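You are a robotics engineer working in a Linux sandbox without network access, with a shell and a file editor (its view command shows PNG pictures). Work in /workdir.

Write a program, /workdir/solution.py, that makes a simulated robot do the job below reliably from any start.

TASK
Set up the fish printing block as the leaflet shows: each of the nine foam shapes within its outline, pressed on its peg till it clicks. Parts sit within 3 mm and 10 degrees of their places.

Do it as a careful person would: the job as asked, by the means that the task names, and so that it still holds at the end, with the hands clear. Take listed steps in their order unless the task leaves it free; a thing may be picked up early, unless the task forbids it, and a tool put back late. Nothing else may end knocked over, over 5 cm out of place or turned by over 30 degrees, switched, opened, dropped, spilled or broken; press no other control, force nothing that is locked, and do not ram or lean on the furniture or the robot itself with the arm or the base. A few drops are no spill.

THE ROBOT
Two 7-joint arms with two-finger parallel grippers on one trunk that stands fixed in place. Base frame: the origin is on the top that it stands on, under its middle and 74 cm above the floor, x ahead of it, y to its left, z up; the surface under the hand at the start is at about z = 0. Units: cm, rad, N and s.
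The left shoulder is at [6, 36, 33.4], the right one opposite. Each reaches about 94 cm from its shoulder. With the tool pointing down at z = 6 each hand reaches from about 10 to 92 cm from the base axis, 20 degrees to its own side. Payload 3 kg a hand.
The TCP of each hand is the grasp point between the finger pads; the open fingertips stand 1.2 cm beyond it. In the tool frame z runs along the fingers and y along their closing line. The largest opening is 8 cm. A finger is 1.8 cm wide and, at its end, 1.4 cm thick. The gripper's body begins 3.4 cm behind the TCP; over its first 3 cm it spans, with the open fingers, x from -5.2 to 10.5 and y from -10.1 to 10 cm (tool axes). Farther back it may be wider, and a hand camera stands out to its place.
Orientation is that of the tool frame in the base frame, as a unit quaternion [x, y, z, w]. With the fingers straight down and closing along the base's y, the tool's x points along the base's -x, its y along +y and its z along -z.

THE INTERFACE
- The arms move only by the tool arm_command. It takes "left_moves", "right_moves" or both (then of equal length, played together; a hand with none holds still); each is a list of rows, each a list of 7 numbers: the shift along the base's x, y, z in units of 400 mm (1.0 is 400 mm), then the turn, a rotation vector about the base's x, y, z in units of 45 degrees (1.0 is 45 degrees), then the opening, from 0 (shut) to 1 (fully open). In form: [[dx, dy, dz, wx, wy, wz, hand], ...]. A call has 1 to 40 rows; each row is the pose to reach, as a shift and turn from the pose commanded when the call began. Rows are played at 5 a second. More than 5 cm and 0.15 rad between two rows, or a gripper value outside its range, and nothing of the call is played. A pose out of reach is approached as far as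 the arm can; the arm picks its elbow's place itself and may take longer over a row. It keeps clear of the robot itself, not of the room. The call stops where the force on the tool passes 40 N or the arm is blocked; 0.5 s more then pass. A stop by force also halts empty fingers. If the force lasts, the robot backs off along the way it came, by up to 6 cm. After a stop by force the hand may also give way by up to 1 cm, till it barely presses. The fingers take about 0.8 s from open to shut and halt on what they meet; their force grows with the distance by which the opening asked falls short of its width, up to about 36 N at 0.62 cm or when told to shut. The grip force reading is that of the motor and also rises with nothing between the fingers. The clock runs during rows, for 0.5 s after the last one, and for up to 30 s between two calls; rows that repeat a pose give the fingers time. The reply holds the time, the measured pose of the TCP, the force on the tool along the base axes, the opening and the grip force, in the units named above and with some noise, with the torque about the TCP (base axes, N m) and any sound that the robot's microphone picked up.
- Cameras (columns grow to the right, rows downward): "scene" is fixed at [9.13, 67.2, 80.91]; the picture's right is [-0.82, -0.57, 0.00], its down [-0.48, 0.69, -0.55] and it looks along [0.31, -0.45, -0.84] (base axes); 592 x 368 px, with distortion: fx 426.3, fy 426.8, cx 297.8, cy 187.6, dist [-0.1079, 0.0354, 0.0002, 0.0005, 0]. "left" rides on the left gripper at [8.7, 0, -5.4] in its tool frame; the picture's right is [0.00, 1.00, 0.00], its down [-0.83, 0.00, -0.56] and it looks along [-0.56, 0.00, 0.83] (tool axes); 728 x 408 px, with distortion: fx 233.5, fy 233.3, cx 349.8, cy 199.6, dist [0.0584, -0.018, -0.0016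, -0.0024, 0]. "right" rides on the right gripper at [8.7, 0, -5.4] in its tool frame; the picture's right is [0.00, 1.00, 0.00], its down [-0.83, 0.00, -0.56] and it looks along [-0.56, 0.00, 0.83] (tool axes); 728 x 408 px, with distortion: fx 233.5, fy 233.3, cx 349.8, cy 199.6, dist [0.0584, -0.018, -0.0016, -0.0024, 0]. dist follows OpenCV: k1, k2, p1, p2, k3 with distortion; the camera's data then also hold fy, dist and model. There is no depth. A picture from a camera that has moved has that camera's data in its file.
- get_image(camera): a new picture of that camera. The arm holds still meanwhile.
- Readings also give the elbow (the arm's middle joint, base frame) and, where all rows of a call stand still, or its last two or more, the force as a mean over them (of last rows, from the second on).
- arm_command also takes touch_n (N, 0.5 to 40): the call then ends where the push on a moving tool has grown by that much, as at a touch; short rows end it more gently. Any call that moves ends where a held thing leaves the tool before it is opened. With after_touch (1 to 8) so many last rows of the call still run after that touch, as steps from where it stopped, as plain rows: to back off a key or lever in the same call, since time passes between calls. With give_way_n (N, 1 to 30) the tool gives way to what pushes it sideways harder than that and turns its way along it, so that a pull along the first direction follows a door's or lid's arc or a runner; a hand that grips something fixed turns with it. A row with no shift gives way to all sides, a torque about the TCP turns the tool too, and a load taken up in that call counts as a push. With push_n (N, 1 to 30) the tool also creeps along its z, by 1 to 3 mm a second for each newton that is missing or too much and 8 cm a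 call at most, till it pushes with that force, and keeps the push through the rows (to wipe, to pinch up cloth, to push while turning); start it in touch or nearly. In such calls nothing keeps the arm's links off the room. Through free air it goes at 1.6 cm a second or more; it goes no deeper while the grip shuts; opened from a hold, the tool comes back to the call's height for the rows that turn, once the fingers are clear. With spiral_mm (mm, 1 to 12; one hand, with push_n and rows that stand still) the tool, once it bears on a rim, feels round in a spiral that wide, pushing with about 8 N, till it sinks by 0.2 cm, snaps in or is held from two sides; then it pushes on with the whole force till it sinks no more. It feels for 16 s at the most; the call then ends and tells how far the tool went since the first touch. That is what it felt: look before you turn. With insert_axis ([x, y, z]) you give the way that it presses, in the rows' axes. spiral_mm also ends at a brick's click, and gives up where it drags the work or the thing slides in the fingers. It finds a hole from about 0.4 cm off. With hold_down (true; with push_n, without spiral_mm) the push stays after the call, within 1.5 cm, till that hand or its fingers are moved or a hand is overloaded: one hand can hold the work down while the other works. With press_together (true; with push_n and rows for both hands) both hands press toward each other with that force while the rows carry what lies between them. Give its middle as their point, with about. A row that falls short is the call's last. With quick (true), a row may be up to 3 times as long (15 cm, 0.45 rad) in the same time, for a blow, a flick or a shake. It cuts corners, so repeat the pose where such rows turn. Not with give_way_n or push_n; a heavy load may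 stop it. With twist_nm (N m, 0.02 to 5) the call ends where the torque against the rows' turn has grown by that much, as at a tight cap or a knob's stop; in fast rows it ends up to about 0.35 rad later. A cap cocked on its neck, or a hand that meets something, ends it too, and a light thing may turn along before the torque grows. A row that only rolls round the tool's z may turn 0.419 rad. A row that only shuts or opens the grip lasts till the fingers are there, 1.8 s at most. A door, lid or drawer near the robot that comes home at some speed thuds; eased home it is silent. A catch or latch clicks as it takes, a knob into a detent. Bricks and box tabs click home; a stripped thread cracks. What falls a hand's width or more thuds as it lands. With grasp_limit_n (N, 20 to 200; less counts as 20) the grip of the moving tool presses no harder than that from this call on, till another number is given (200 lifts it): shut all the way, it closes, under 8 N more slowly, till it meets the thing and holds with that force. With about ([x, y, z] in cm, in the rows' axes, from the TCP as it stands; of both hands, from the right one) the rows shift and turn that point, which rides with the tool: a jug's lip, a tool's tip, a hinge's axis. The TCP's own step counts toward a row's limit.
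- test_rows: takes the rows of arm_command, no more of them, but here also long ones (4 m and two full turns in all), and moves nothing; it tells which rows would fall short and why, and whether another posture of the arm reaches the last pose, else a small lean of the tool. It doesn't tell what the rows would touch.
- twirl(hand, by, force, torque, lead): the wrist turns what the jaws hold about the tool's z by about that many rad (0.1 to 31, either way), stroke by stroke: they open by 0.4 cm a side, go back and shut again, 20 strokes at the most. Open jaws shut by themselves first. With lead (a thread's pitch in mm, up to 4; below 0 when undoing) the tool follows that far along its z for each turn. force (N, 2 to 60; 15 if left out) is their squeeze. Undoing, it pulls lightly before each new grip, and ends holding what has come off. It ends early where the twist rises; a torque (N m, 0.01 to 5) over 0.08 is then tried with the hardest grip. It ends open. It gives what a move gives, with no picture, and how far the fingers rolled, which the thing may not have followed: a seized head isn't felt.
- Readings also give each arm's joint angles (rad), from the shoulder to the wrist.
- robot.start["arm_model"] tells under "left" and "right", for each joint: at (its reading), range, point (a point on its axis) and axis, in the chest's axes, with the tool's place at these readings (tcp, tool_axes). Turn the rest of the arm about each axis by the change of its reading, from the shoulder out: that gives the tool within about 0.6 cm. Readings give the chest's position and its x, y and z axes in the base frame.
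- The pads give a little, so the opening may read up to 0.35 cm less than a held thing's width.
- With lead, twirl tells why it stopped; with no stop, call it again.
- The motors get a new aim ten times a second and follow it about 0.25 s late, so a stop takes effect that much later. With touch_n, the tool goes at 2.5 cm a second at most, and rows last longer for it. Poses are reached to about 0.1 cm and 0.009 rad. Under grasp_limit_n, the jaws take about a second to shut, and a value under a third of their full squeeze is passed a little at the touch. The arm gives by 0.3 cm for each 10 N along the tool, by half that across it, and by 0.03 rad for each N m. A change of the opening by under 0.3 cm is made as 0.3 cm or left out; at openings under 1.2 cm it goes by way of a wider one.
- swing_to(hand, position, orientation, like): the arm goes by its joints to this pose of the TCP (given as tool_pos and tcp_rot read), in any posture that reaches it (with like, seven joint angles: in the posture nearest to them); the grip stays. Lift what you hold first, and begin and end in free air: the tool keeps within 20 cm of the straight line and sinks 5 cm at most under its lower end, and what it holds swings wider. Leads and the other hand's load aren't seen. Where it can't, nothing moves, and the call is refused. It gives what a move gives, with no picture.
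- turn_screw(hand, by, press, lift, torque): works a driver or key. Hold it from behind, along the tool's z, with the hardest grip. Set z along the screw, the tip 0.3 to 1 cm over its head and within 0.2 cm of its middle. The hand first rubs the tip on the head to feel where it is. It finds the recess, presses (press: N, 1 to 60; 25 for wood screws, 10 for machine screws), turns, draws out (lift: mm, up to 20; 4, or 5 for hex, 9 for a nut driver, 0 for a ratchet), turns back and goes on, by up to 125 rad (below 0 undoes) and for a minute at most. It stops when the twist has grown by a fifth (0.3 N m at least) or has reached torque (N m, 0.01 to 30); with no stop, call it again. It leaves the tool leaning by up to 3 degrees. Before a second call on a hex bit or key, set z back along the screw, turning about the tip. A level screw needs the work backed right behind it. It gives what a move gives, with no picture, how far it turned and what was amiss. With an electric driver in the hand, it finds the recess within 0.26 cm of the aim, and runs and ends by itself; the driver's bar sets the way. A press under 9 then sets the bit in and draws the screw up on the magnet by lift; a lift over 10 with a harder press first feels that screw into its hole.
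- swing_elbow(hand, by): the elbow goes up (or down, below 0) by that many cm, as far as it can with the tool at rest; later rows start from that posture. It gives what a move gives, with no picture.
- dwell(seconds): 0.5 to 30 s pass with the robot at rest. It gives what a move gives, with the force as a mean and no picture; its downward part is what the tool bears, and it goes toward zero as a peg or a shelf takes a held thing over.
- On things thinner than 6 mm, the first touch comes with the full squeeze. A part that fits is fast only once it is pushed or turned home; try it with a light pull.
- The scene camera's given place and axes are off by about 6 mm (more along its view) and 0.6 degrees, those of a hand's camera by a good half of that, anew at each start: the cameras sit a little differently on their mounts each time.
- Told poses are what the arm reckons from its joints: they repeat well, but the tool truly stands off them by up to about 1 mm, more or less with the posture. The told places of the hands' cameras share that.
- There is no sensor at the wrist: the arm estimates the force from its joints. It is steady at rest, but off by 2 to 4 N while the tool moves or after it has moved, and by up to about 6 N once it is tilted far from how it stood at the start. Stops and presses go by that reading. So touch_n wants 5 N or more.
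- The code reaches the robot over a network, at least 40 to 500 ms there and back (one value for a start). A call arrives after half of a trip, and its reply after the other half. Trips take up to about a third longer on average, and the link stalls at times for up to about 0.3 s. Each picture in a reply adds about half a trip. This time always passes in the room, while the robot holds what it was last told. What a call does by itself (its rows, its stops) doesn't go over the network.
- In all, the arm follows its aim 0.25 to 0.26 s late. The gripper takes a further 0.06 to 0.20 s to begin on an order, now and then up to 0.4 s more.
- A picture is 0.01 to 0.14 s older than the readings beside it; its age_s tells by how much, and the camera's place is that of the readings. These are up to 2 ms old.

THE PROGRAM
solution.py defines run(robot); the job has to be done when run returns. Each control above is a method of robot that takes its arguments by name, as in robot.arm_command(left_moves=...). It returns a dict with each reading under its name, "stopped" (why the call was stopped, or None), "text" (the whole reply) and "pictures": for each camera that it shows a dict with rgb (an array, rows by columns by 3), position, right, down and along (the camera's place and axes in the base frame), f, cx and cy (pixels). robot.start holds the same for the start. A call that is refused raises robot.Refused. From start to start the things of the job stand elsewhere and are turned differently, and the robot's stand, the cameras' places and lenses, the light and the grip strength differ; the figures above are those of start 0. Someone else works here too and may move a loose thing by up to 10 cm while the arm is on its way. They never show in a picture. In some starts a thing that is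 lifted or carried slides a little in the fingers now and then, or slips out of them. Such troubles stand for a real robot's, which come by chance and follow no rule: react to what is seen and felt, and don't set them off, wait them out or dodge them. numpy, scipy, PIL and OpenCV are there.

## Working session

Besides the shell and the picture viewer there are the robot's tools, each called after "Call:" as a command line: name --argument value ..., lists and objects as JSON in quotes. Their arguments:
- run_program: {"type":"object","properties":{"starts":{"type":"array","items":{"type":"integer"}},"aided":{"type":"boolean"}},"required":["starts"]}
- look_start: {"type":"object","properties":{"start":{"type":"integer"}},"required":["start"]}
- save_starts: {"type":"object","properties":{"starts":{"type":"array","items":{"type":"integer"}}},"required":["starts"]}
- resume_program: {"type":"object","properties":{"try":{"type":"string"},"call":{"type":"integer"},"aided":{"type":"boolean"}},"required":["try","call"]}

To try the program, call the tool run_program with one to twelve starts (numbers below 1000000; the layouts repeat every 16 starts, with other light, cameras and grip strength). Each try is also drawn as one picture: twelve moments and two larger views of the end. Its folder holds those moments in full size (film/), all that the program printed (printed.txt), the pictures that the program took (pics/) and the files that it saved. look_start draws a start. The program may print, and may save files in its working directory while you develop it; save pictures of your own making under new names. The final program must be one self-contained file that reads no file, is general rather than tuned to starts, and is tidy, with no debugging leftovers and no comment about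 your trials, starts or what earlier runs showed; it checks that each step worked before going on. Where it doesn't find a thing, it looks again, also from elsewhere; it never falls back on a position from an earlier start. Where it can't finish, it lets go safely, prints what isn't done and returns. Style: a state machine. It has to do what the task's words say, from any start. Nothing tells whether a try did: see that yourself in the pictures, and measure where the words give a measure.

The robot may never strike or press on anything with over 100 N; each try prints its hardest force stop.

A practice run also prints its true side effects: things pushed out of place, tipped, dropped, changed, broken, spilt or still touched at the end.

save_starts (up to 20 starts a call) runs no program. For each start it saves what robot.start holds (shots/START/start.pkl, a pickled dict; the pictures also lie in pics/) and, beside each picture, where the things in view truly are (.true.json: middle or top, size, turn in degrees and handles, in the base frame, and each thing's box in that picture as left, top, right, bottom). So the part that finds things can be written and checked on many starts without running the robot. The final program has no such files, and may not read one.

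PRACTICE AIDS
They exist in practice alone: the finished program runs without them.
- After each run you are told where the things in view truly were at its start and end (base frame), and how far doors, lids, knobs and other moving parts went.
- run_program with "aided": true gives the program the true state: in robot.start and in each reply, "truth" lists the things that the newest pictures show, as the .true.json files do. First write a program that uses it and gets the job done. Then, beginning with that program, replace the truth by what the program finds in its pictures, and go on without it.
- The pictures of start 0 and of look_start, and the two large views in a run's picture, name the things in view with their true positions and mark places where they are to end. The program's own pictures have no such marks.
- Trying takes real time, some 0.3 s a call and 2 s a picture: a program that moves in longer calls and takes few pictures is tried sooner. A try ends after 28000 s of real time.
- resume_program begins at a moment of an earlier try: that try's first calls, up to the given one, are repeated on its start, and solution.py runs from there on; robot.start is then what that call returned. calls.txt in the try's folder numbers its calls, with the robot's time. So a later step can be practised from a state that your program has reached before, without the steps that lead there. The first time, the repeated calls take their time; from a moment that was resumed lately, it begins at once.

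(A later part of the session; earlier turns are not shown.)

View /workdir/pics/m.png

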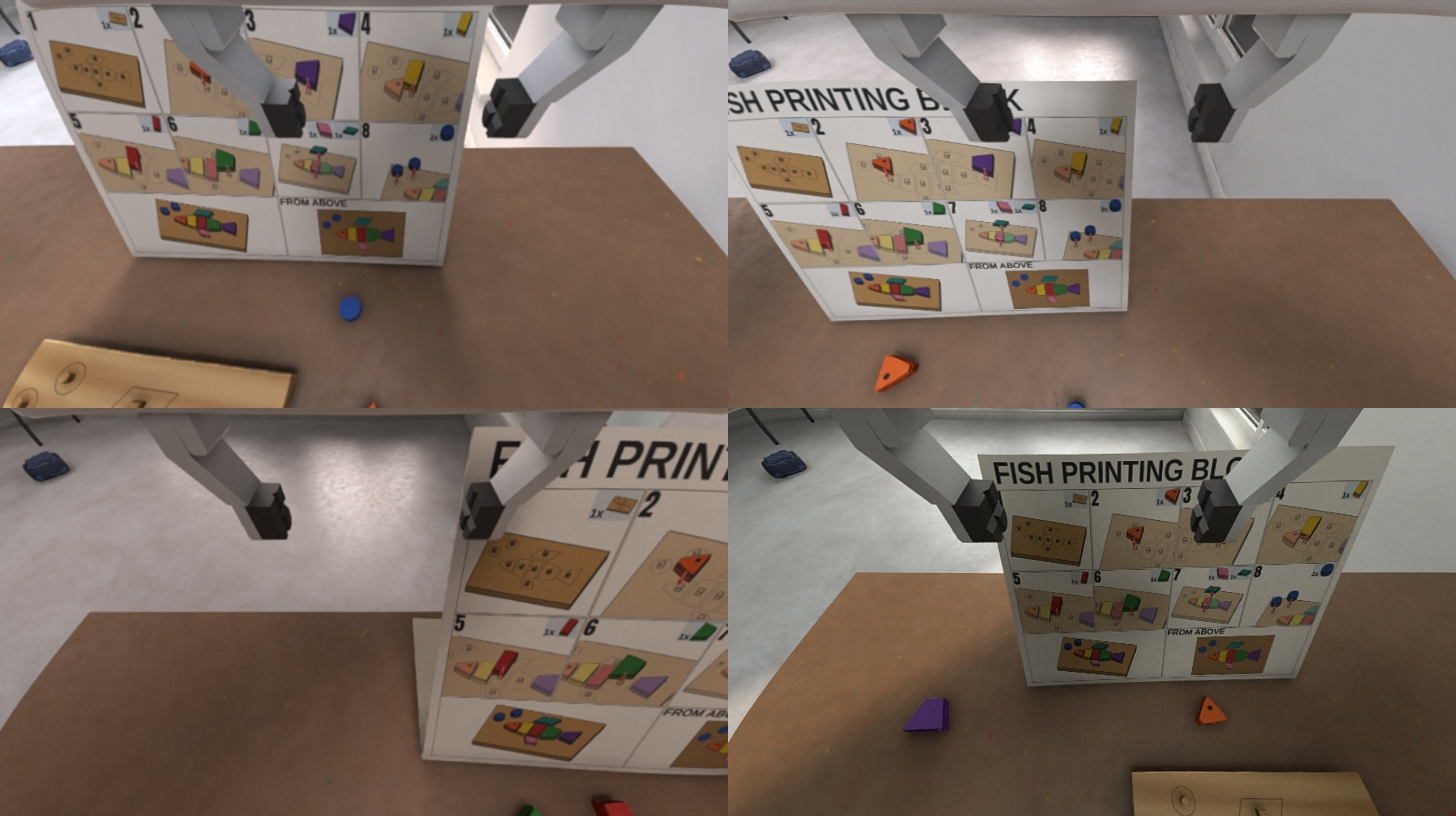

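```bash
cd /workdir; cat > solution.py <<'EOF'
import numpy as np, pickle, os, time
from scipy.spatial.transform import Rotation as Rot

def run(robot):
    print(os.getcwd(), os.listdir('.'), os.path.exists('/workdir/shots'), [a for a in dir(robot) if not a.startswith('_')])
    st = {'r': robot.start}
    log = []
    def pose(h):
        r = st['r']; return np.array(r[h+'_tool_pos'], float), Rot.from_quat(r[h+'_tcp_rot'])
    def go(h, p, R, op=1.0, **kw):
        p0, R0 = pose(h)
        d = np.array(p) - p0; w = (R * R0.inv()).as_rotvec()
        n = int(max(1, np.ceil(np.linalg.norm(d) / 4.5), np.ceil(np.linalg.norm(w) / 0.14)))
        rows = [list(d * k / n / 40) + list(w * k / n / (np.pi / 4)) + [op] for k in range(1, n + 1)]
        r = robot.arm_command(**{h + '_moves': rows}, **kw)
        st['r'] = r
        print(h, np.round(p, 2), r['t'], r[h + '_tool_pos'], r['stopped'], list(r['pictures']), r[h+'_joint angles'])
        return r
    def shot(h, tag):
        r = robot.get_image(camera=h)
        log.append((tag, h, r))
        return r
    down = Rot.from_quat([0, 1, 0, 0])
    def orient(yaw, tilt):
        return Rot.from_euler('z', yaw, degrees=True) * Rot.from_euler('y', tilt, degrees=True) * down
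    def campose(c, yaw, tilt):
        R = orient(yaw, tilt)
        return np.array(c) - R.apply([8.7, 0, -5.4]), R
    p, R = pose('right')
    r = go('right', p + [-8, 0, 8], R)
    print(r['text']); print(r.keys())
    p, R = pose('left')
    go('left', [45, 40, 38], R)
    for y in (-20, -10, 0):
        go('right', *campose([44, y, 24], 0, -25)); r = shot('right', 'leaflet')
    print(r['text']); print(r.keys())
    go('right', *campose([36.9, 0.6, 30], 0, 34)); shot('right', 'block')
    go('right', *campose([36.9, 0.6, 19], 0, 34)); shot('right', 'block')
    go('right', *campose([36.9, 6, 16], 0, 34)); shot('right', 'block')
    go('right', *campose([36.9, -6, 16], 0, 34)); shot('right', 'block')
    go('right', *campose([28, 0.6, 14], 0, 0)); shot('right', 'block')
    for c in ([20.8, 10.8], [19.9, -0.8], [20.2, -9.8], [20.9, -21.1], [39.4, -20.8], [30.1, -39.2]):
        go('right', *campose(c + [16], 0, 34)); shot('right', 'part')
    go('right', [35, -35, 30], down)
    for c in ([47.7, 37.2], [39.2, 24.8]):
        go('left', *campose(c + [16], 0, 34)); shot('left', 'part')
    go('left', [35, 35, 30], down)
    pickle.dump(log, open('log.pkl', 'wb'))
EOF
```

```text
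(no output)
```

Call:
run_program --starts '[3]' --aided true

```text
start 3: the program ran to its end; ended at 36 s after 36 calls; force stops 0; side effects: none; picture: runs/003_start3/film.png
truly, at the start (base frame, cm): printing block middle [36.9, 0.6, 1.7], turned -97.0 degrees; fish head middle [39.4, -20.8, 0.9], turned -73.0 degrees; yellow stripe middle [39.2, 24.8, 0.9], turned 22.0 degrees; red stripe middle [20.9, -21.1, 0.9], turned -84.0 degrees; green stripe middle [20.2, -9.8, 0.9], turned -121.0 degrees; fish tail middle [20.8, 10.8, 0.9], turned 5.0 degrees; large fin middle [19.9, -0.8, 0.9], turned 22.0 degrees; small fin middle [47.7, 37.2, 0.9], turned -118.0 degrees; bubble middle [50.0, -18.9, 0.9], turned -151.0 degrees; bubble middle [30.1, -39.2, 0.9], turned 13.0 degrees; printing block leaflet middle [65.9, -10.3, 13.3], turned -92.0 degrees
truly, at the end (base frame, cm): printing block middle [36.9, 0.6, 1.7], turned -97.0 degrees; fish head middle [30.0, -20.3, 0.9], turned -79.0 degrees; yellow stripe middle [39.2, 24.8, 0.9], turned 22.0 degrees; red stripe middle [20.9, -21.1, 0.9], turned -84.0 degrees; green stripe middle [20.2, -9.8, 0.9], turned -121.0 degrees; fish tail middle [20.8, 10.8, 0.9], turned 5.0 degrees; large fin middle [19.9, -0.8, 0.9], turned 22.0 degrees; small fin middle [47.7, 37.2, 0.9], turned -118.0 degrees; bubble middle [50.0, -18.9, 0.9], turned -151.0 degrees; bubble middle [30.1, -39.2, 0.9], turned 13.0 degrees; printing block leaflet middle [65.9, -10.3, 13.3], turned -92.0 degrees
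ft_force', 'left_ft_torque', 'left_opening', 'left_grip_force', 'left_joint angles', 'left_elbow', 'right_tool_pos', 'right_tcp_rot', 'right_ft_force', 'right_ft_torque', 'right_opening', 'right_grip_force', 'right_joint angles', 'right_elbow', "right joints allow a turn about the tool's z of", 'chest position', 'chest axes', 'truth', 'pictures'])
left [45 40 38] 3.1 [44.88, 40.07, 38.0] None [] [0.003, -0.522, -0.094, 2.461, -0.047, 1.199, -0.063]
right [ 54.17 -20.    22.78] 4.5 [54.22, -19.97, 22.77] None [] [0.003, -0.066, 0.284, 2.592, -0.482, 0.22, 0.74]
right [ 54.17 -10.    22.78] 6.0 [54.15, -9.99, 22.81] None [] [0.084, 0.045, 0.396, 2.424, -0.663, 0.354, 1.068]
right [54.17  0.   22.78] 7.7 [54.13, 0.01, 22.74] None [] [0.22, 0.206, 0.443, 2.206, -0.757, 0.511, 1.267]
taken
dict_keys(['stopped', 'text', 'taken', 'truth', 'pictures'])
right [41.09  0.6  20.66] 10.3 [41.05, 0.53, 20.7] None [] [0.009, 0.38, 0.719, 2.004, 0.145, 1.295, 0.675]
right [41.09  0.6   9.66] 11.8 [41.2, 0.65, 9.63] None [] [0.094, 0.604, 0.623, 2.012, 0.044, 1.093, 0.681]
right [41.09  6.    6.66] 13.1 [41.09, 5.94, 6.62] None [] [0.197, 0.756, 0.607, 1.866, -0.007, 1.077, 0.766]
right [41.09 -6.    6.66] 14.8 [41.04, -6.02, 6.69] None [] [0.0, 0.567, 0.593, 2.159, 0.021, 1.002, 0.581]
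right [36.7  0.6  8.6] 16.7 [36.73, 0.62, 8.66] None [] [0.368, 0.312, 0.456, 2.459, -0.339, 0.419, 1.114]
right [24.99 10.8   6.66] 18.6 [25.0, 10.86, 6.65] None [] [0.29, 0.668, 0.752, 2.154, 0.066, 0.813, 0.949]
right [24.09 -0.8   6.66] 20.1 [24.07, -0.89, 6.63] None [] [0.012, 0.471, 0.86, 2.499, 0.152, 0.719, 0.754]
right [24.39 -9.8   6.66] 21.4 [24.3, -9.78, 6.63] None [] [-0.187, 0.311, 0.911, 2.688, 0.223, 0.719, 0.55]
right [ 25.09 -21.1    6.66] 23.1 [25.19, -21.06, 6.65] None [] [-0.386, 0.115, 0.866, 2.85, 0.267, 0.764, 0.257]
right [ 43.59 -20.8    6.66] 25.0 [43.62, -20.87, 6.67] None [] [-0.325, 0.485, 0.618, 2.286, -0.113, 1.035, 0.405]
right [ 34.29 -39.2    6.66] 26.9 [34.2, -39.22, 6.73] None [] [-0.585, 0.195, 0.466, 2.669, -0.18, 0.902, 0.054]
right [ 35 -35  30] 29.0 [35.02, -34.9, 30.03] None [] [-0.368, -0.894, 0.405, 2.864, 0.337, 1.145, -0.248]
left [51.89 37.2   6.66] 31.4 [51.84, 37.18, 6.64] None [] [0.033, 0.515, -0.054, 2.068, 0.014, 1.152, -0.031]
left [43.39 24.8   6.66] 33.2 [43.41, 24.82, 6.73] None [] [0.164, 0.368, 0.072, 2.332, 0.127, 1.028, 0.138]
left [35 35 30] 35.3 [34.91, 35.03, 29.88] None [] [0.054, -0.838, -0.023, 2.882, -0.016, 1.091, 0.045]
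```

```bash
cd /workdir; ls runs/003_start3 runs/003_start3/pics | head -60; head -c 2500 runs/003_start3/printed.txt; cat runs/003_start3/calls.txt | head -8 | cut -c1-300
```

```text
runs/003_start3:
calls.txt
film
film.png
log.pkl
pics
printed.txt
solution.py

runs/003_start3/pics:
000_left.json
000_left.png
000_right.json
000_right.png
000_scene.json
000_scene.png
004_right.json
004_right.png
007_right.json
007_right.png
009_right.json
009_right.png
011_right.json
011_right.png
014_right.json
014_right.png
016_right.json
016_right.png
018_right.json
018_right.png
020_right.json
020_right.png
023_right.json
023_right.png
025_right.json
025_right.png
027_right.json
027_right.png
030_right.json
030_right.png
032_right.json
032_right.png
034_right.json
034_right.png
038_left.json
038_left.png
040_left.json
040_left.png
/workdir/runs/003_start3 ['.link', 'solution.py', 'printed.txt', 'pics'] True ['Refused', 'start']
right [ 44.89 -22.89  33.79] 1.2 [44.86, -22.87, 33.79] None [] [0.206, -0.429, 0.112, 2.496, 0.052, 1.068, 0.284]
t: 1.2
left_tool_pos: [62.31, 22.37, 33.41]
left_tcp_rot: [0.0, 1.0, 0.0, -0.001]
left_ft_force: [0.0, -0.1, 0.2]
left_ft_torque: [-0.01, -0.09, 0.16]
left_opening: 8.0
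left_grip_force: 0.0
left_joint angles: [0.152, 0.094, 0.089, 1.946, -0.009, 1.105, 0.244]
left_elbow: [16.91, 33.58, 64.11]
right_tool_pos: [44.86, -22.87, 33.79]
right_tcp_rot: [0.0, 1.0, 0.0, 0.003]
right_ft_force: [1.1, 1.4, -0.5]
right_ft_torque: [-0.2, 0.17, 0.22]
right_opening: 8.0
right_grip_force: 0.1
right_joint angles: [0.206, -0.429, 0.112, 2.496, 0.052, 1.068, 0.284]
right_elbow: [0.3, -36.31, 65.58]
right joints allow a turn about the tool's z of: [2.618, -4.887]
chest position: [-0.02, -0.0, 33.4]
chest axes: [[1.0, -0.0001, 0.0], [0.0001, 1.0, 0.0], [0.0, 0.0, 1.0]]
dict_keys(['stopped', 'text', 't', 'left_tool_pos', 'left_tcp_rot', 'left_ft_force', 'left_ft_torque', 'left_opening', 'left_grip_force', 'left_joint angles', 'left_elbow', 'right_tool_pos', 'right_tcp_rot', 'right_ft_force', 'right_ft_torque', 'right_opening', 'right_grip_force', 'right_joint angles', 'right_elbow', "right joints allow a turn about the tool's z of", 'chest position', 'chest axes', 'truth', 'pictures'])
left [45 40 38] 3.1 [44.88, 40.07, 38.0] None [] [0.003, -0.522, -0.094, 2.461, -0.047, 1.199, -0.063]
right [ 54.17 -20.    22.78] 4.5 [54.22, -19.97, 22.77] None [] [0.003, -0.066, 0.284, 2.592, -0.482, 0.22, 0.74]
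right [ 54.17 -10.    22.78] 6.0 [54.15, -9.99, 22.81] None [] [0.084, 0.045, 0.396, 2.424, -0.663, 0.354, 1.068]
right [54.17  0.   22.78] 7.7 [54.13, 0.01, 22.74] None [] [0.22, 0.206, 0.443, 2.206, -0.757, 0.511, 1.267]
taken
dict_keys(['stopped', 'text', 'taken', 'truth', 'pictures'])
right [41.09  0.6  20.66] 10.3 [41.05, 0.53, 20.7] None [] [0.009, 0.38, 0.719, 2.004, 0.145, 1.295, 0.675]
right [41.09  0.6   9.66] 11.8 [41.2, 0.65, 9.63] None [] [0.094, 0.604, 0.623, 2.012, 0.044, 1.093, 0.681]
right [41.09  6.    6.66] 13.1 [41.09, 5.94, 6.62] None [] [0.197, 0.756, 0.607, 1.866, -0.007, 1.077, 0.766]
right [41.09 -6.    6.66] 14.8 [41.04, -6.02, 6.69] None [] [0.0, 0.567, 0.593, 2.159, 0.021, 1.002, 0.581]
right [36.7  0.6  8.6] 16.7 [36.73, 0.62, 8.66] None [] [0.368, 0.312, 0.456, 2.459, -0.339, 0.419, 1.114]
right [24.99 10.8   6.66] 18.6 [25.0, 10.86, 6.65] None 1 1.2 s arm_command
2 3.1 s arm_command
3 4.5 s arm_command
4 4.7 s get_image
5 6.0 s arm_command
6 6.2 s get_image
7 7.7 s arm_command
8 7.8 s get_image
```

```bash
cd /workdir; python3 -c "
import cv2,numpy as np,pickle
log=pickle.load(open('runs/003_start3/log.pkl','rb'))
im=lambda i: cv2.rotate(log[i][2]['pictures'][log[i][1]]['rgb'][:,:,::-1].copy(),cv2.ROTATE_180)
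cv2.imwrite('pics/a.png',cv2.resize(im(1),None,fx=2,fy=2,interpolation=cv2.INTER_CUBIC))
cv2.imwrite('pics/b.png',cv2.resize(im(4),None,fx=2,fy=2,interpolation=cv2.INTER_CUBIC))
cv2.imwrite('pics/c.png',cv2.resize(im(7),None,fx=2,fy=2,interpolation=cv2.INTER_CUBIC))
print(log[4][2]['truth'])
"
```

```text
[{'name': 'printing block', 'centre': [36.9, 0.6, 1.7], 'size': [27.0, 17.0, 3.4], 'yaw': -97.0, 'tilt': 0, 'foot_top_z': [0.0, 3.4]}, {'name': 'fish head', 'centre': [39.4, -20.8, 0.9], 'size': [3.5, 3.9, 1.7], 'yaw': -73.0, 'tilt': 0, 'foot_top_z': [0.0, 1.7]}, {'name': 'yellow stripe', 'centre': [39.2, 24.8, 0.9], 'size': [2.7, 5.4, 1.7], 'yaw': 22.0, 'tilt': 0, 'foot_top_z': [0.0, 1.7]}, {'name': 'red stripe', 'centre': [20.9, -21.1, 0.9], 'size': [2.4, 5.6, 1.7], 'yaw': -84.0, 'tilt': 0, 'foot_top_z': [0.0, 1.7]}, {'name': 'green stripe', 'centre': [20.2, -9.8, 0.9], 'size': [3.9, 5.4, 1.7], 'yaw': -121.0, 'tilt': 0, 'foot_top_z': [0.0, 1.7]}, {'name': 'fish tail', 'centre': [20.8, 10.8, 0.9], 'size': [4.2, 5.4, 1.7], 'yaw': 5.0, 'tilt': 0, 'foot_top_z': [0.0, 1.7]}, {'name': 'large fin', 'centre': [19.9, -0.8, 0.9], 'size': [6.0, 2.6, 1.7], 'yaw': 22.0, 'tilt': 0, 'foot_top_z': [0.0, 1.7]}, {'name': 'small fin', 'centre': [47.7, 37.2, 0.9], 'size': [4.0, 2.4, 1.7], 'yaw': -118.0, 'tilt': 0, 'foot_top_z': [0.0, 1.7]}, {'name': 'bubble', 'centre': [50.0, -18.9, 0.9], 'size': [2.6, 2.6, 1.7], 'yaw': -151.0, 'tilt': 0, 'foot_top_z': [0.0, 1.7]}, {'name': 'bubble', 'centre': [30.1, -39.2, 0.9], 'size': [2.6, 2.6, 1.7], 'yaw': 13.0, 'tilt': 0, 'foot_top_z': [0.0, 1.7]}, {'name': 'printing block leaflet', 'centre': [65.9, -10.3, 13.3], 'size': [42.0, 19.3, 26.5], 'yaw': -92.0, 'tilt': 0, 'foot_top_z': [0.0, 26.5]}]
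```

View /workdir/pics/a.png

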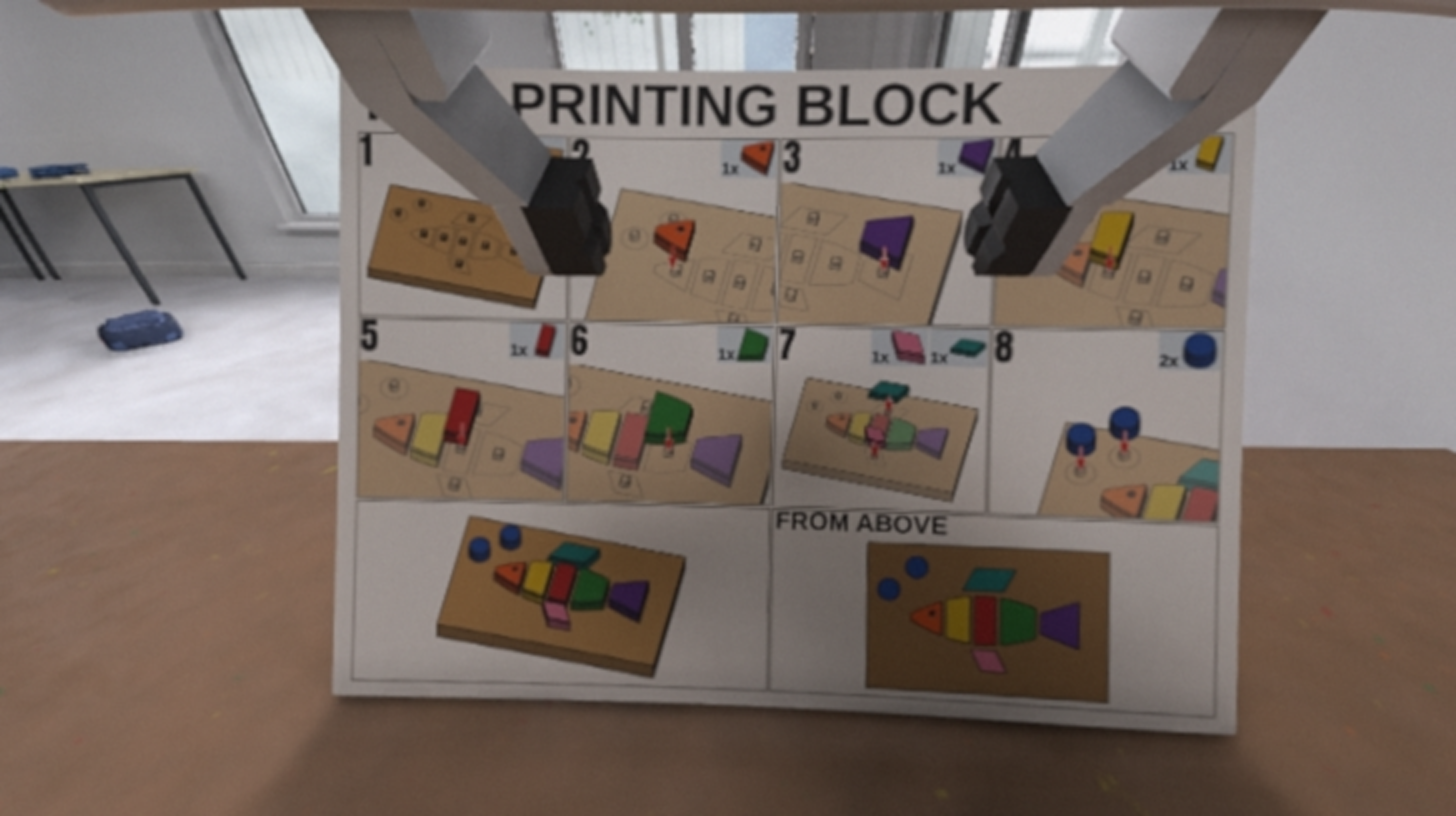

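View /workdir/pics/b.png

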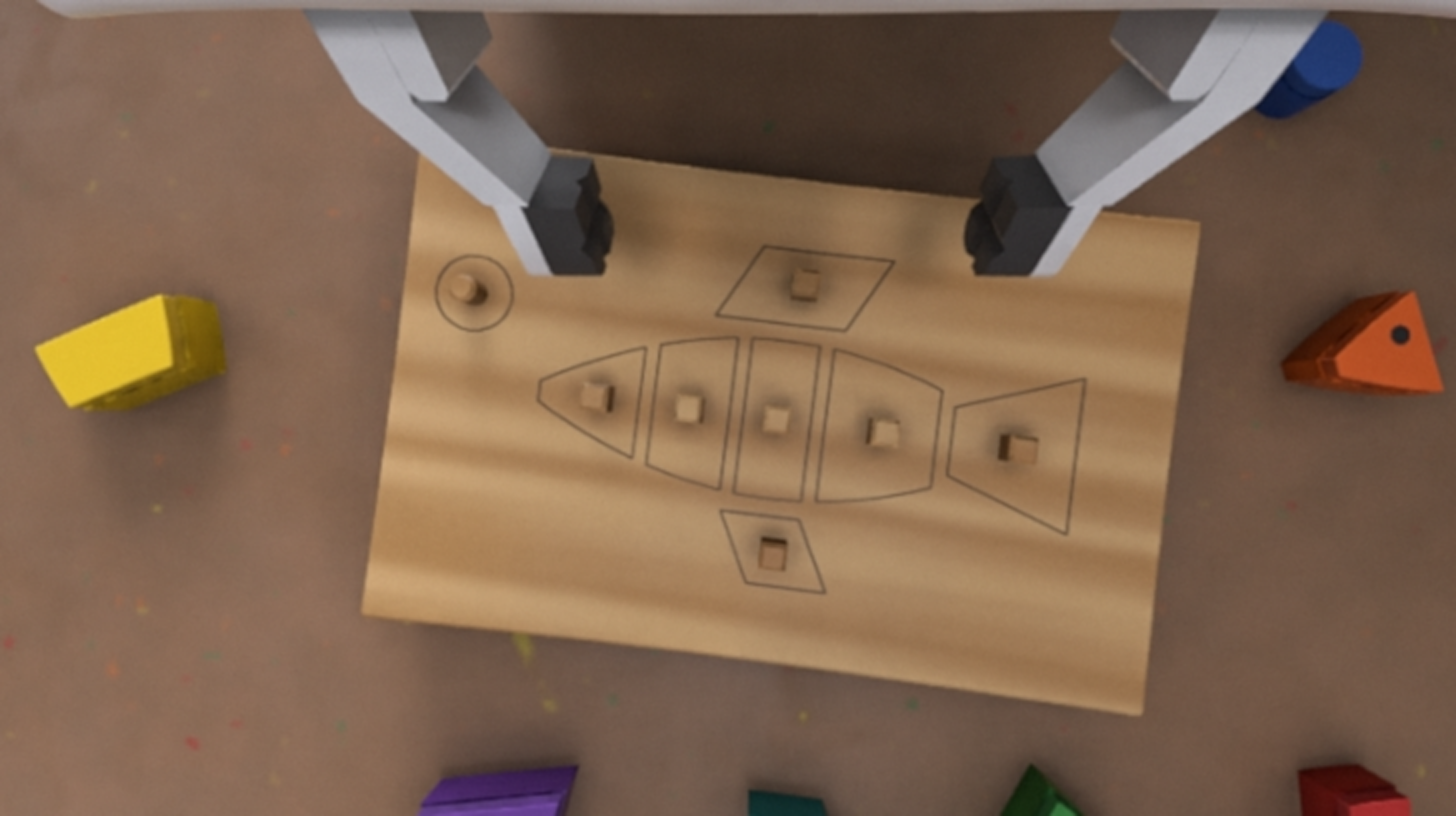

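View /workdir/pics/c.png

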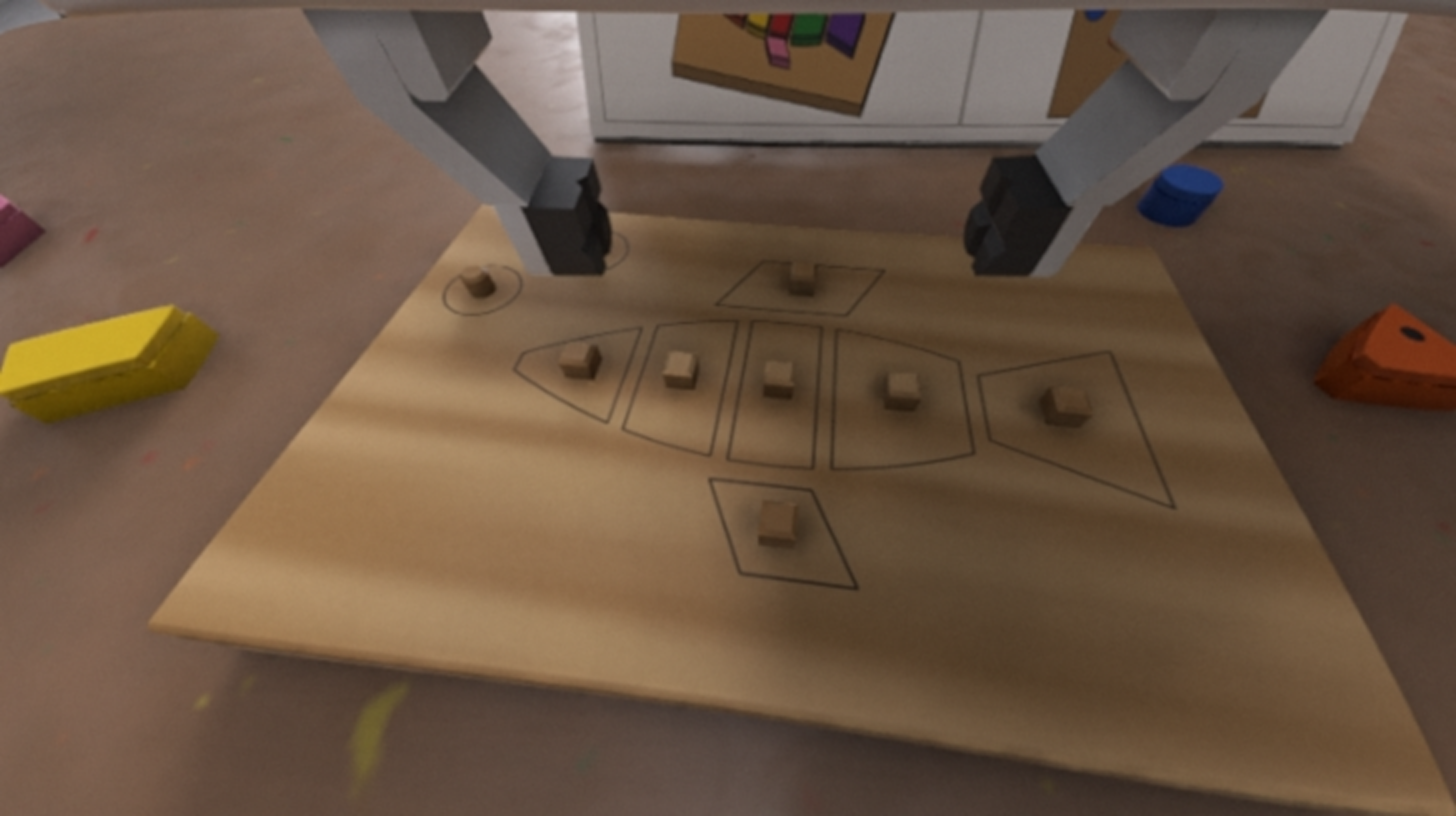

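```bash
cd /workdir; python3 -c "
import cv2,numpy as np,pickle
log=pickle.load(open('runs/003_start3/log.pkl','rb'))
im=lambda i: log[i][2]['pictures'][log[i][1]]['rgb'][:,:,::-1].copy()
t=[cv2.resize(im(i)[140:260,290:410],None,fx=3,fy=3,interpolation=cv2.INTER_CUBIC) for i in range(8,16)]
cv2.imwrite('pics/a.png',np.vstack([np.hstack(t[:4]),np.hstack(t[4:])]))
"
```

```text
(no output)
```

View /workdir/pics/a.png

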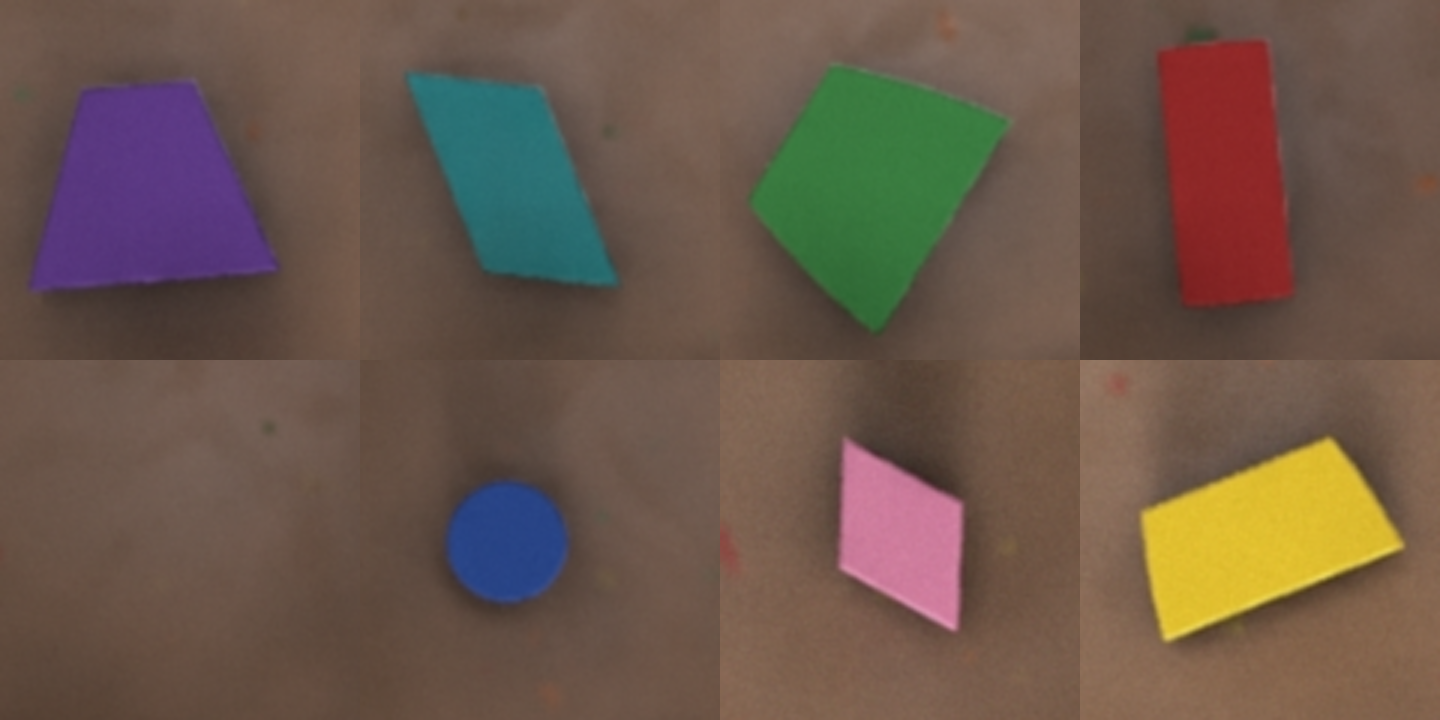

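```bash
mkdir -p /workdir/dev; cd /workdir; cat > dev/cam0.py <<'EOF'
import numpy as np, cv2
from scipy.spatial.transform import Rotation as Rot
class Cam:
    def __init__(s, p, corr=None):
        s.p = p; s.rgb = p['rgb']
        R = np.array([p['right'], p['down'], p['along']], float).T
        u, _, vt = np.linalg.svd(R); s.R = u @ vt; s.t = np.array(p['position'], float)
        if corr is not None:
            s.t = s.t + s.R @ corr[:3]; s.R = s.R @ Rot.from_rotvec(corr[3:]).as_matrix()
        s.K = np.array([[p['f'], 0, p['cx']], [0, p['fy'], p['cy']], [0, 0, 1]]); s.d = np.array(p['dist'], float)
    def proj(s, P):
        c = (np.asarray(P, float) - s.t) @ s.R
        x, y = c[..., 0] / c[..., 2], c[..., 1] / c[..., 2]
        k1, k2, p1, p2, k3 = s.d; r2 = x * x + y * y
        g = 1 + r2 * (k1 + r2 * (k2 + r2 * k3))
        xd = x * g + 2 * p1 * x * y + p2 * (r2 + 2 * x * x); yd = y * g + p1 * (r2 + 2 * y * y) + 2 * p2 * x * y
        return np.stack([xd * s.K[0, 0] + s.K[0, 2], yd * s.K[1, 1] + s.K[1, 2]], -1)
    def rect(s, c, yaw, z, w, h, res):
        xs = np.arange(-w / 2, w / 2 + 1e-6, res); ys = -np.arange(-h / 2, h / 2 + 1e-6, res)
        X, Y = np.meshgrid(xs, ys); co, si = np.cos(yaw), np.sin(yaw)
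        P = np.stack([c[0] + co * X - si * Y, c[1] + si * X + co * Y, X * 0 + z], -1)
        uv = s.proj(P).astype(np.float32)
        return cv2.remap(s.rgb, uv[..., 0], uv[..., 1], cv2.INTER_CUBIC)
EOF
python3 -c "
import sys; sys.path.insert(0,'dev')
from cam0 import *
import pickle
log=pickle.load(open('runs/003_start3/log.pkl','rb'))
c=Cam(log[4][2]['pictures']['right'])
im=c.rect([36.9,0.6],np.radians(-97),2.7,28,18,0.02)[:,:,::-1].copy()
for x in range(-13,14):
    cv2.line(im,(int((x+14)*50),0),(int((x+14)*50),12),(255,255,255),1); cv2.putText(im,str(x),(int((x+14)*50)-8,26),0,0.4,(255,255,255),1)
for y in range(-8,9):
    cv2.line(im,(0,int((9-y)*50)),(12,int((9-y)*50)),(255,255,255),1); cv2.putText(im,str(y),(14,int((9-y)*50)+4),0,0.4,(255,255,255),1)
cv2.imwrite('pics/a.png',im)
"
```

```text
(no output)
```

View /workdir/pics/a.png

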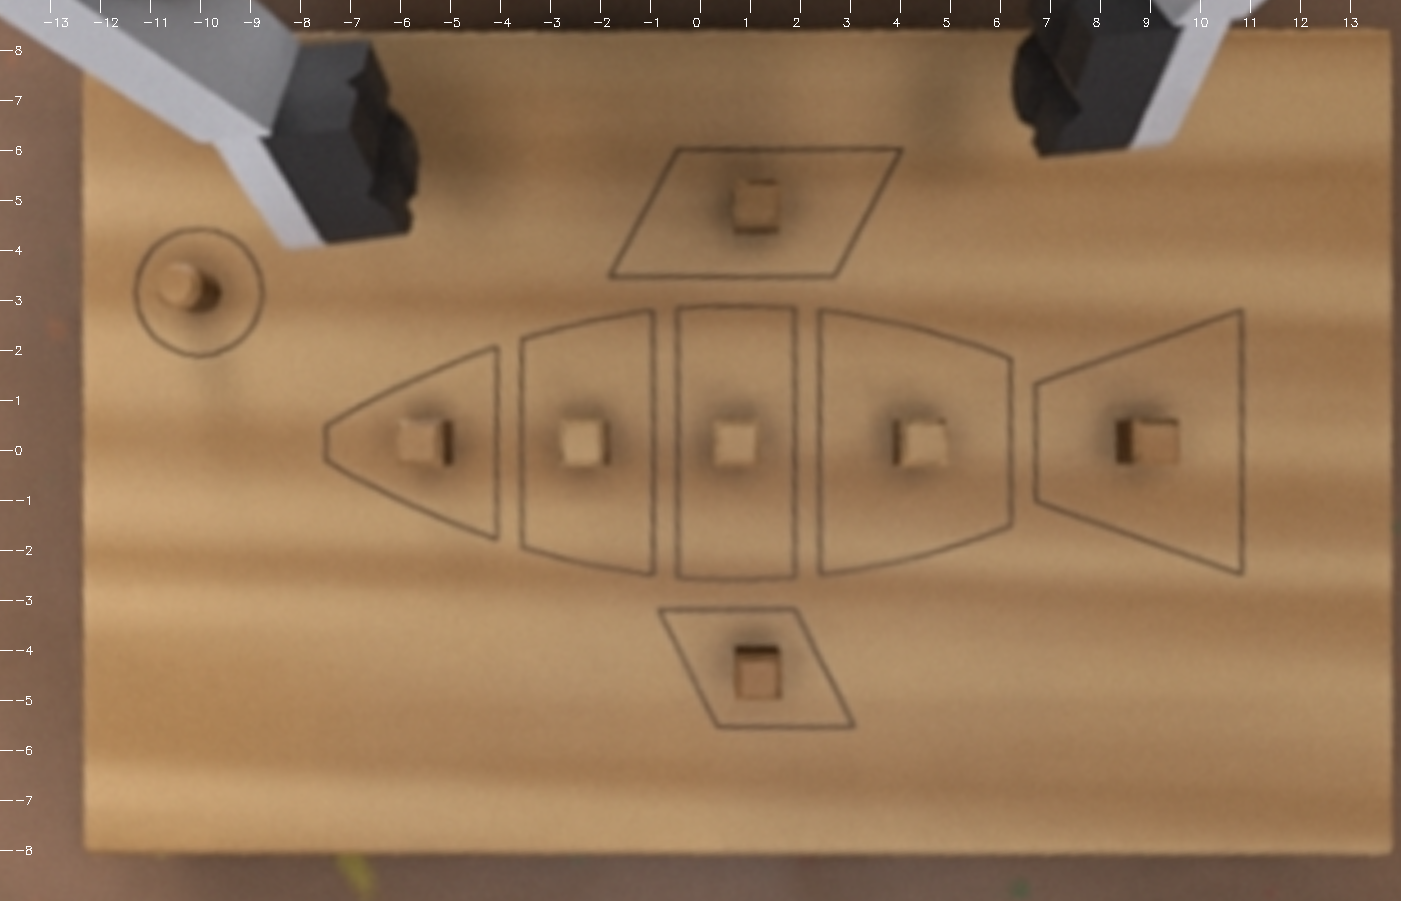

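```bash
cd /workdir; cat > dev/ex.py <<'EOF'
import numpy as np, pickle
from scipy.spatial.transform import Rotation as Rot
down = Rot.from_quat([0, 1, 0, 0])
def orient(yaw, tilt=0):
    return Rot.from_euler('z', yaw, degrees=True) * Rot.from_euler('y', tilt, degrees=True) * down
def campose(c, yaw, tilt):
    R = orient(yaw, tilt)
    return np.array(c) - R.apply([8.7, 0, -5.4]), R
def lookat(target, dist, yaw, tilt):
    R = orient(yaw, tilt)
    return np.array(target) - R.apply([-0.562, 0, 0.827]) * dist - R.apply([8.7, 0, -5.4]), R
class Ex:
    def __init__(s, robot):
        s.robot = robot; s.r = robot.start; s.log = []; s.op = {'left': 1.0, 'right': 1.0}
        s.cmd = {h: s.pose(h) for h in ('left', 'right')}
        s.truth = {}
        s.note(robot.start)
    def note(s, r):
        for t in r.get('truth', []): s.truth[t['name']] = t
    def pose(s, h):
        return np.array(s.r[h+'_tool_pos'], float), Rot.from_quat(s.r[h+'_tcp_rot'])
    def go(s, h, p, R=None, op=None, step=4.5, hold=0, quiet=False, **kw):
        p0, R0 = s.cmd[h]
        R = R0 if R is None else R
        if op is not None: s.op[h] = op
        d = np.array(p) - p0; w = (R * R0.inv()).as_rotvec()
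        n = int(max(1, np.ceil(np.linalg.norm(d) / step), np.ceil(np.linalg.norm(w) / 0.14)))
        rows = [list(d * k / n / 40) + list(w * k / n / (np.pi / 4)) + [s.op[h]] for k in range(1, n + 1)]
        rows += [rows[-1]] * hold
        r = s.robot.arm_command(**{h + '_moves': rows}, **kw)
        s.r = r
        pm, Rm = s.pose(h)
        s.cmd[h] = (pm, Rm) if (r['stopped'] or np.linalg.norm(pm - p) > 1.0 or 'push_n' in kw) else (np.array(p, float), R)
        if not quiet:
            print(h[0], np.round(p, 2), 't', r['t'], 'err', np.round(pm - p, 2), np.round(np.degrees((Rm * R.inv()).as_rotvec()), 2), 'F', r[h+'_ft_force'], 'op', r[h+'_opening'], r[h+'_grip_force'], r['stopped'] or '', {k: v for k, v in r.items() if k not in s.robot.start and 'allow' not in k} or '')
        return r
    def shot(s, h, tag):
        r = s.robot.get_image(camera=h); s.note(r)
        s.log.append(dict(tag=tag, hand=h, pic=r['pictures'][h], truth=r.get('truth'), read={k: v for k, v in s.r.items() if k not in ('pictures', 'text', 'truth', 'arm_model')}))
        return r
    def save(s):
        pickle.dump(s.log, open('log.pkl', 'wb'))
EOF
cat > solution.py <<'EOF'
import sys; sys.path.insert(0, '/workdir/dev')
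from ex import *
def run(robot):
    e = Ex(robot)
    park = {'left': [30, 50, 35], 'right': [30, -50, 35]}
    for h in park:
        e.go(h, e.cmd[h][0] + [-5, 0, 8]); e.go(h, park[h], down)
    b = np.array(e.truth['printing block']['centre']); b[2] = 2.6
    by = np.radians(e.truth['printing block']['yaw']); ax = np.array([np.cos(by), np.sin(by), 0]); ay = np.array([-ax[1], ax[0], 0])
    for h, sg in (('left', 1), ('right', -1)):
        e.go(h, *campose([28, sg * 18, 48], 0, 34), hold=2); e.shot(h, 'survey')
        for (u, v, dist, yaw, tilt) in [(0, 0, 22, 0, 34), (0, 0, 15, 0, 0), (-7, 2, 13, -45, 20), (6, 0, 13, -90, 20), (0, 0, 20, -90, 34), (0, 0, 16, -90, 0),
                                        (0, 0, 16, 0, 15), (-7, 2, 13, 45, 34), (0, 0, 13, 90, 20), (0, 0, 20, 90, 34), (6, 0, 15, 90, 0), (0, 0, 20, 0, 34)]:
            e.go(h, *lookat(b + u * ax + v * ay, dist, yaw, tilt), hold=2); e.shot(h, 'block')
        e.go(h, *campose([25, 0, 30], 0, 60), hold=2); e.shot(h, 'stand')
        e.go(h, *campose([20, 0, 30], -sg * 60, 34), hold=2); e.shot(h, 'stand')
        e.go(h, park[h], down)
    for name in ['fish head', 'red stripe', 'large fin', 'bubble', 'yellow stripe', 'green stripe', 'fish tail', 'small fin']:
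        c = np.array(e.truth[name]['centre']); c[2] = 1.7
        h = 'left' if c[1] > 0 else 'right'
        e.go(h, *lookat(c, 25, 0, 34), quiet=True); e.shot(h, 'far ' + name)
        if name != 'bubble': c = np.array(e.truth[name]['centre']); c[2] = 1.7
        e.go(h, *lookat(c, 13, 0, 34), hold=2, quiet=True); e.shot(h, 'top ' + name)
        e.go(h, *lookat(c, 14, 0, 0), hold=2, quiet=True); e.shot(h, 'obl ' + name)
        e.go(h, *lookat(c, 25, 0, 34), quiet=True)
        if name == 'bubble': e.go(h, park[h], down)
    h = 'left'
    p = b - 5 * ay - 8 * ax
    e.go(h, p + [0, 0, 10], down, op=0, hold=2); e.shot(h, 'closed')
    e.go(h, p + [0, 0, 2], hold=2)
    for d in ([0.05, 0, 0], [0.05, 0, 0], [0, 0.05, 0], [-0.1, 0, 0], [0, -0.2, 0], [0.02, 0.02, 0], [0, 0, 0]):
        e.go(h, e.cmd[h][0] + d, hold=1)
    r = e.go(h, p + [0, 0, 0.3], step=0.1, touch_n=6); print(r['text'])
    r = robot.dwell(seconds=1); print(r['text'])
    e.go(h, p + [0, 0, 10])
    e.save()
EOF
```

```text
(no output)
```

Call:
run_program --starts '[2]' --aided true

```text
start 2: the program ran to its end; ended at 175 s after 136 calls; force stops 0; side effects: none; picture: runs/004_start2/film.png
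truly, at the start (base frame, cm): printing block middle [38.1, 1.3, 1.7], turned -86.0 degrees; fish head middle [13.6, -13.1, 0.9], turned 134.0 degrees; yellow stripe middle [43.6, 26.0, 0.9], turned 52.0 degrees; red stripe middle [30.1, -19.9, 0.9], turned -128.0 degrees; green stripe middle [18.2, 0.5, 0.9], turned -174.0 degrees; fish tail middle [26.0, 31.8, 0.9], turned -116.0 degrees; large fin middle [45.5, -25.3, 0.9], turned -11.0 degrees; small fin middle [51.0, 35.2, 0.9], turned -49.0 degrees; bubble middle [24.5, -0.7, 0.9], turned -102.0 degrees; bubble middle [30.0, -26.5, 0.9], turned 25.0 degrees; printing block leaflet middle [66.6, 5.8, 13.3], turned -94.0 degrees
truly, at the end (base frame, cm): printing block middle [38.1, 1.3, 1.7], turned -86.0 degrees; fish head middle [13.6, -13.1, 0.9], turned 134.0 degrees; yellow stripe middle [43.6, 26.0, 0.9], turned 52.0 degrees; red stripe middle [30.1, -19.9, 0.9], turned -128.0 degrees; green stripe middle [18.2, 0.5, 0.9], turned -174.0 degrees; fish tail middle [26.0, 31.8, 0.9], turned -116.0 degrees; large fin middle [45.5, -25.3, 0.9], turned -11.0 degrees; small fin middle [51.0, 35.2, 0.9], turned -49.0 degrees; bubble middle [24.5, -0.7, 0.9], turned -102.0 degrees; bubble middle [30.0, -26.5, 0.9], turned 25.0 degrees; printing block leaflet middle [66.6, 5.8, 13.3], turned -94.0 degrees
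r [-0.03 -0.05  0.01] [-0.34  0.11  0.11] F [1.0, 0.9, 0.7] op 0.0 25.4  
l [32.57  8.8   4.6 ] t 169.4 err [-0.03 -0.05  0.01] [-0.34  0.11  0.11] F [1.0, 0.9, 0.8] op 0.0 25.0  {'left_mean force': [1.03, 0.84, 0.73], 'right_mean force': [0.13, -0.85, 0.85]}
l [32.55  8.93  2.9 ] t 172.4 err [ 0.02 -0.13  0.96] [-0.34  0.11  0.11] F [0.5, -0.5, 2.2] op 0.0 26.0 stopped in row 12 (left hand): the force on the tool changed by as much as was asked; the commanded pose now lies on the row's line, as far along as the tool got {'stopped in row 12 (left hand)': "the force on the tool changed by as much as was asked; the commanded pose now lies on the row's line, as far along as the tool got"}
t: 172.4
left_tool_pos: [32.57, 8.8, 3.86]
left_tcp_rot: [-0.001, 1.0, -0.003, -0.001]
left_ft_force: [0.5, -0.5, 2.2]
left_ft_torque: [-0.03, -0.06, 0.04]
left_opening: 0.0
left_grip_force: 26.0
left_joint angles: [2.295, 0.953, -1.197, 2.609, 1.529, 0.866, -0.178]
left_elbow: [-6.5, 10.31, 49.29]
right_tool_pos: [30.22, -49.91, 34.76]
right_tcp_rot: [0.0, 1.0, -0.001, -0.022]
right_ft_force: [0.1, -0.8, 0.8]
right_ft_torque: [0.03, 0.02, 0.02]
right_opening: 7.99
right_grip_force: 0.1
right_joint angles: [-0.955, -0.948, 0.377, 2.759, 0.281, 1.337, -0.803]
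right_elbow: [-3.82, -16.93, 58.1]
left joints allow a turn about the tool's z of: [3.491, -1.222]
chest position: [0.0, -0.0, 33.41]
chest axes: [[1.0, 0.0, 0.0], [0.0, 1.0, 0.0], [0.0, 0.0, 1.0]]
stopped in row 12 (left hand): the force on the tool changed by as much as was asked; the commanded pose now lies on the row's line, as far along as the tool got
t: 174.0
left_tool_pos: [32.57, 8.8, 3.86]
left_tcp_rot: [-0.001, 1.0, -0.003, -0.001]
left_ft_force: [0.7, -0.5, 1.9]
left_mean force: [0.7, -0.48, 1.95]
left_ft_torque: [-0.06, -0.02, 0.05]
left_opening: 0.0
left_grip_force: 25.3
left_joint angles: [2.295, 0.953, -1.197, 2.609, 1.529, 0.866, -0.18]
left_elbow: [-6.5, 10.31, 49.29]
right_tool_pos: [30.22, -49.91, 34.76]
right_tcp_rot: [0.0, 1.0, -0.001, -0.022]
right_ft_force: [0.2, -0.8, 0.8]
right_mean force: [0.15, -0.83, 0.85]
right_ft_torque: [0.03, 0.03, 0.02]
right_opening: 7.99
right_grip_force: 0.0
right_joint angles: [-0.955, -0.948, 0.377, 2.759, 0.281, 1.337, -0.803]
right_elbow: [-3.82, -16.93, 58.1]
chest position: [0.0, -0.0, 33.41]
chest axes: [[1.0, 0.0, 0.0], [0.0, 1.0, 0.0], [0.0, 0.0, 1.0]]
l [32.55  8.93 12.6 ] t 175.0 err [-0.06 -0.01 -0.05] [ 0.   -0.11  0.  ] F [1.6, -0.9, -2.7] op 0.0 25.2
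```

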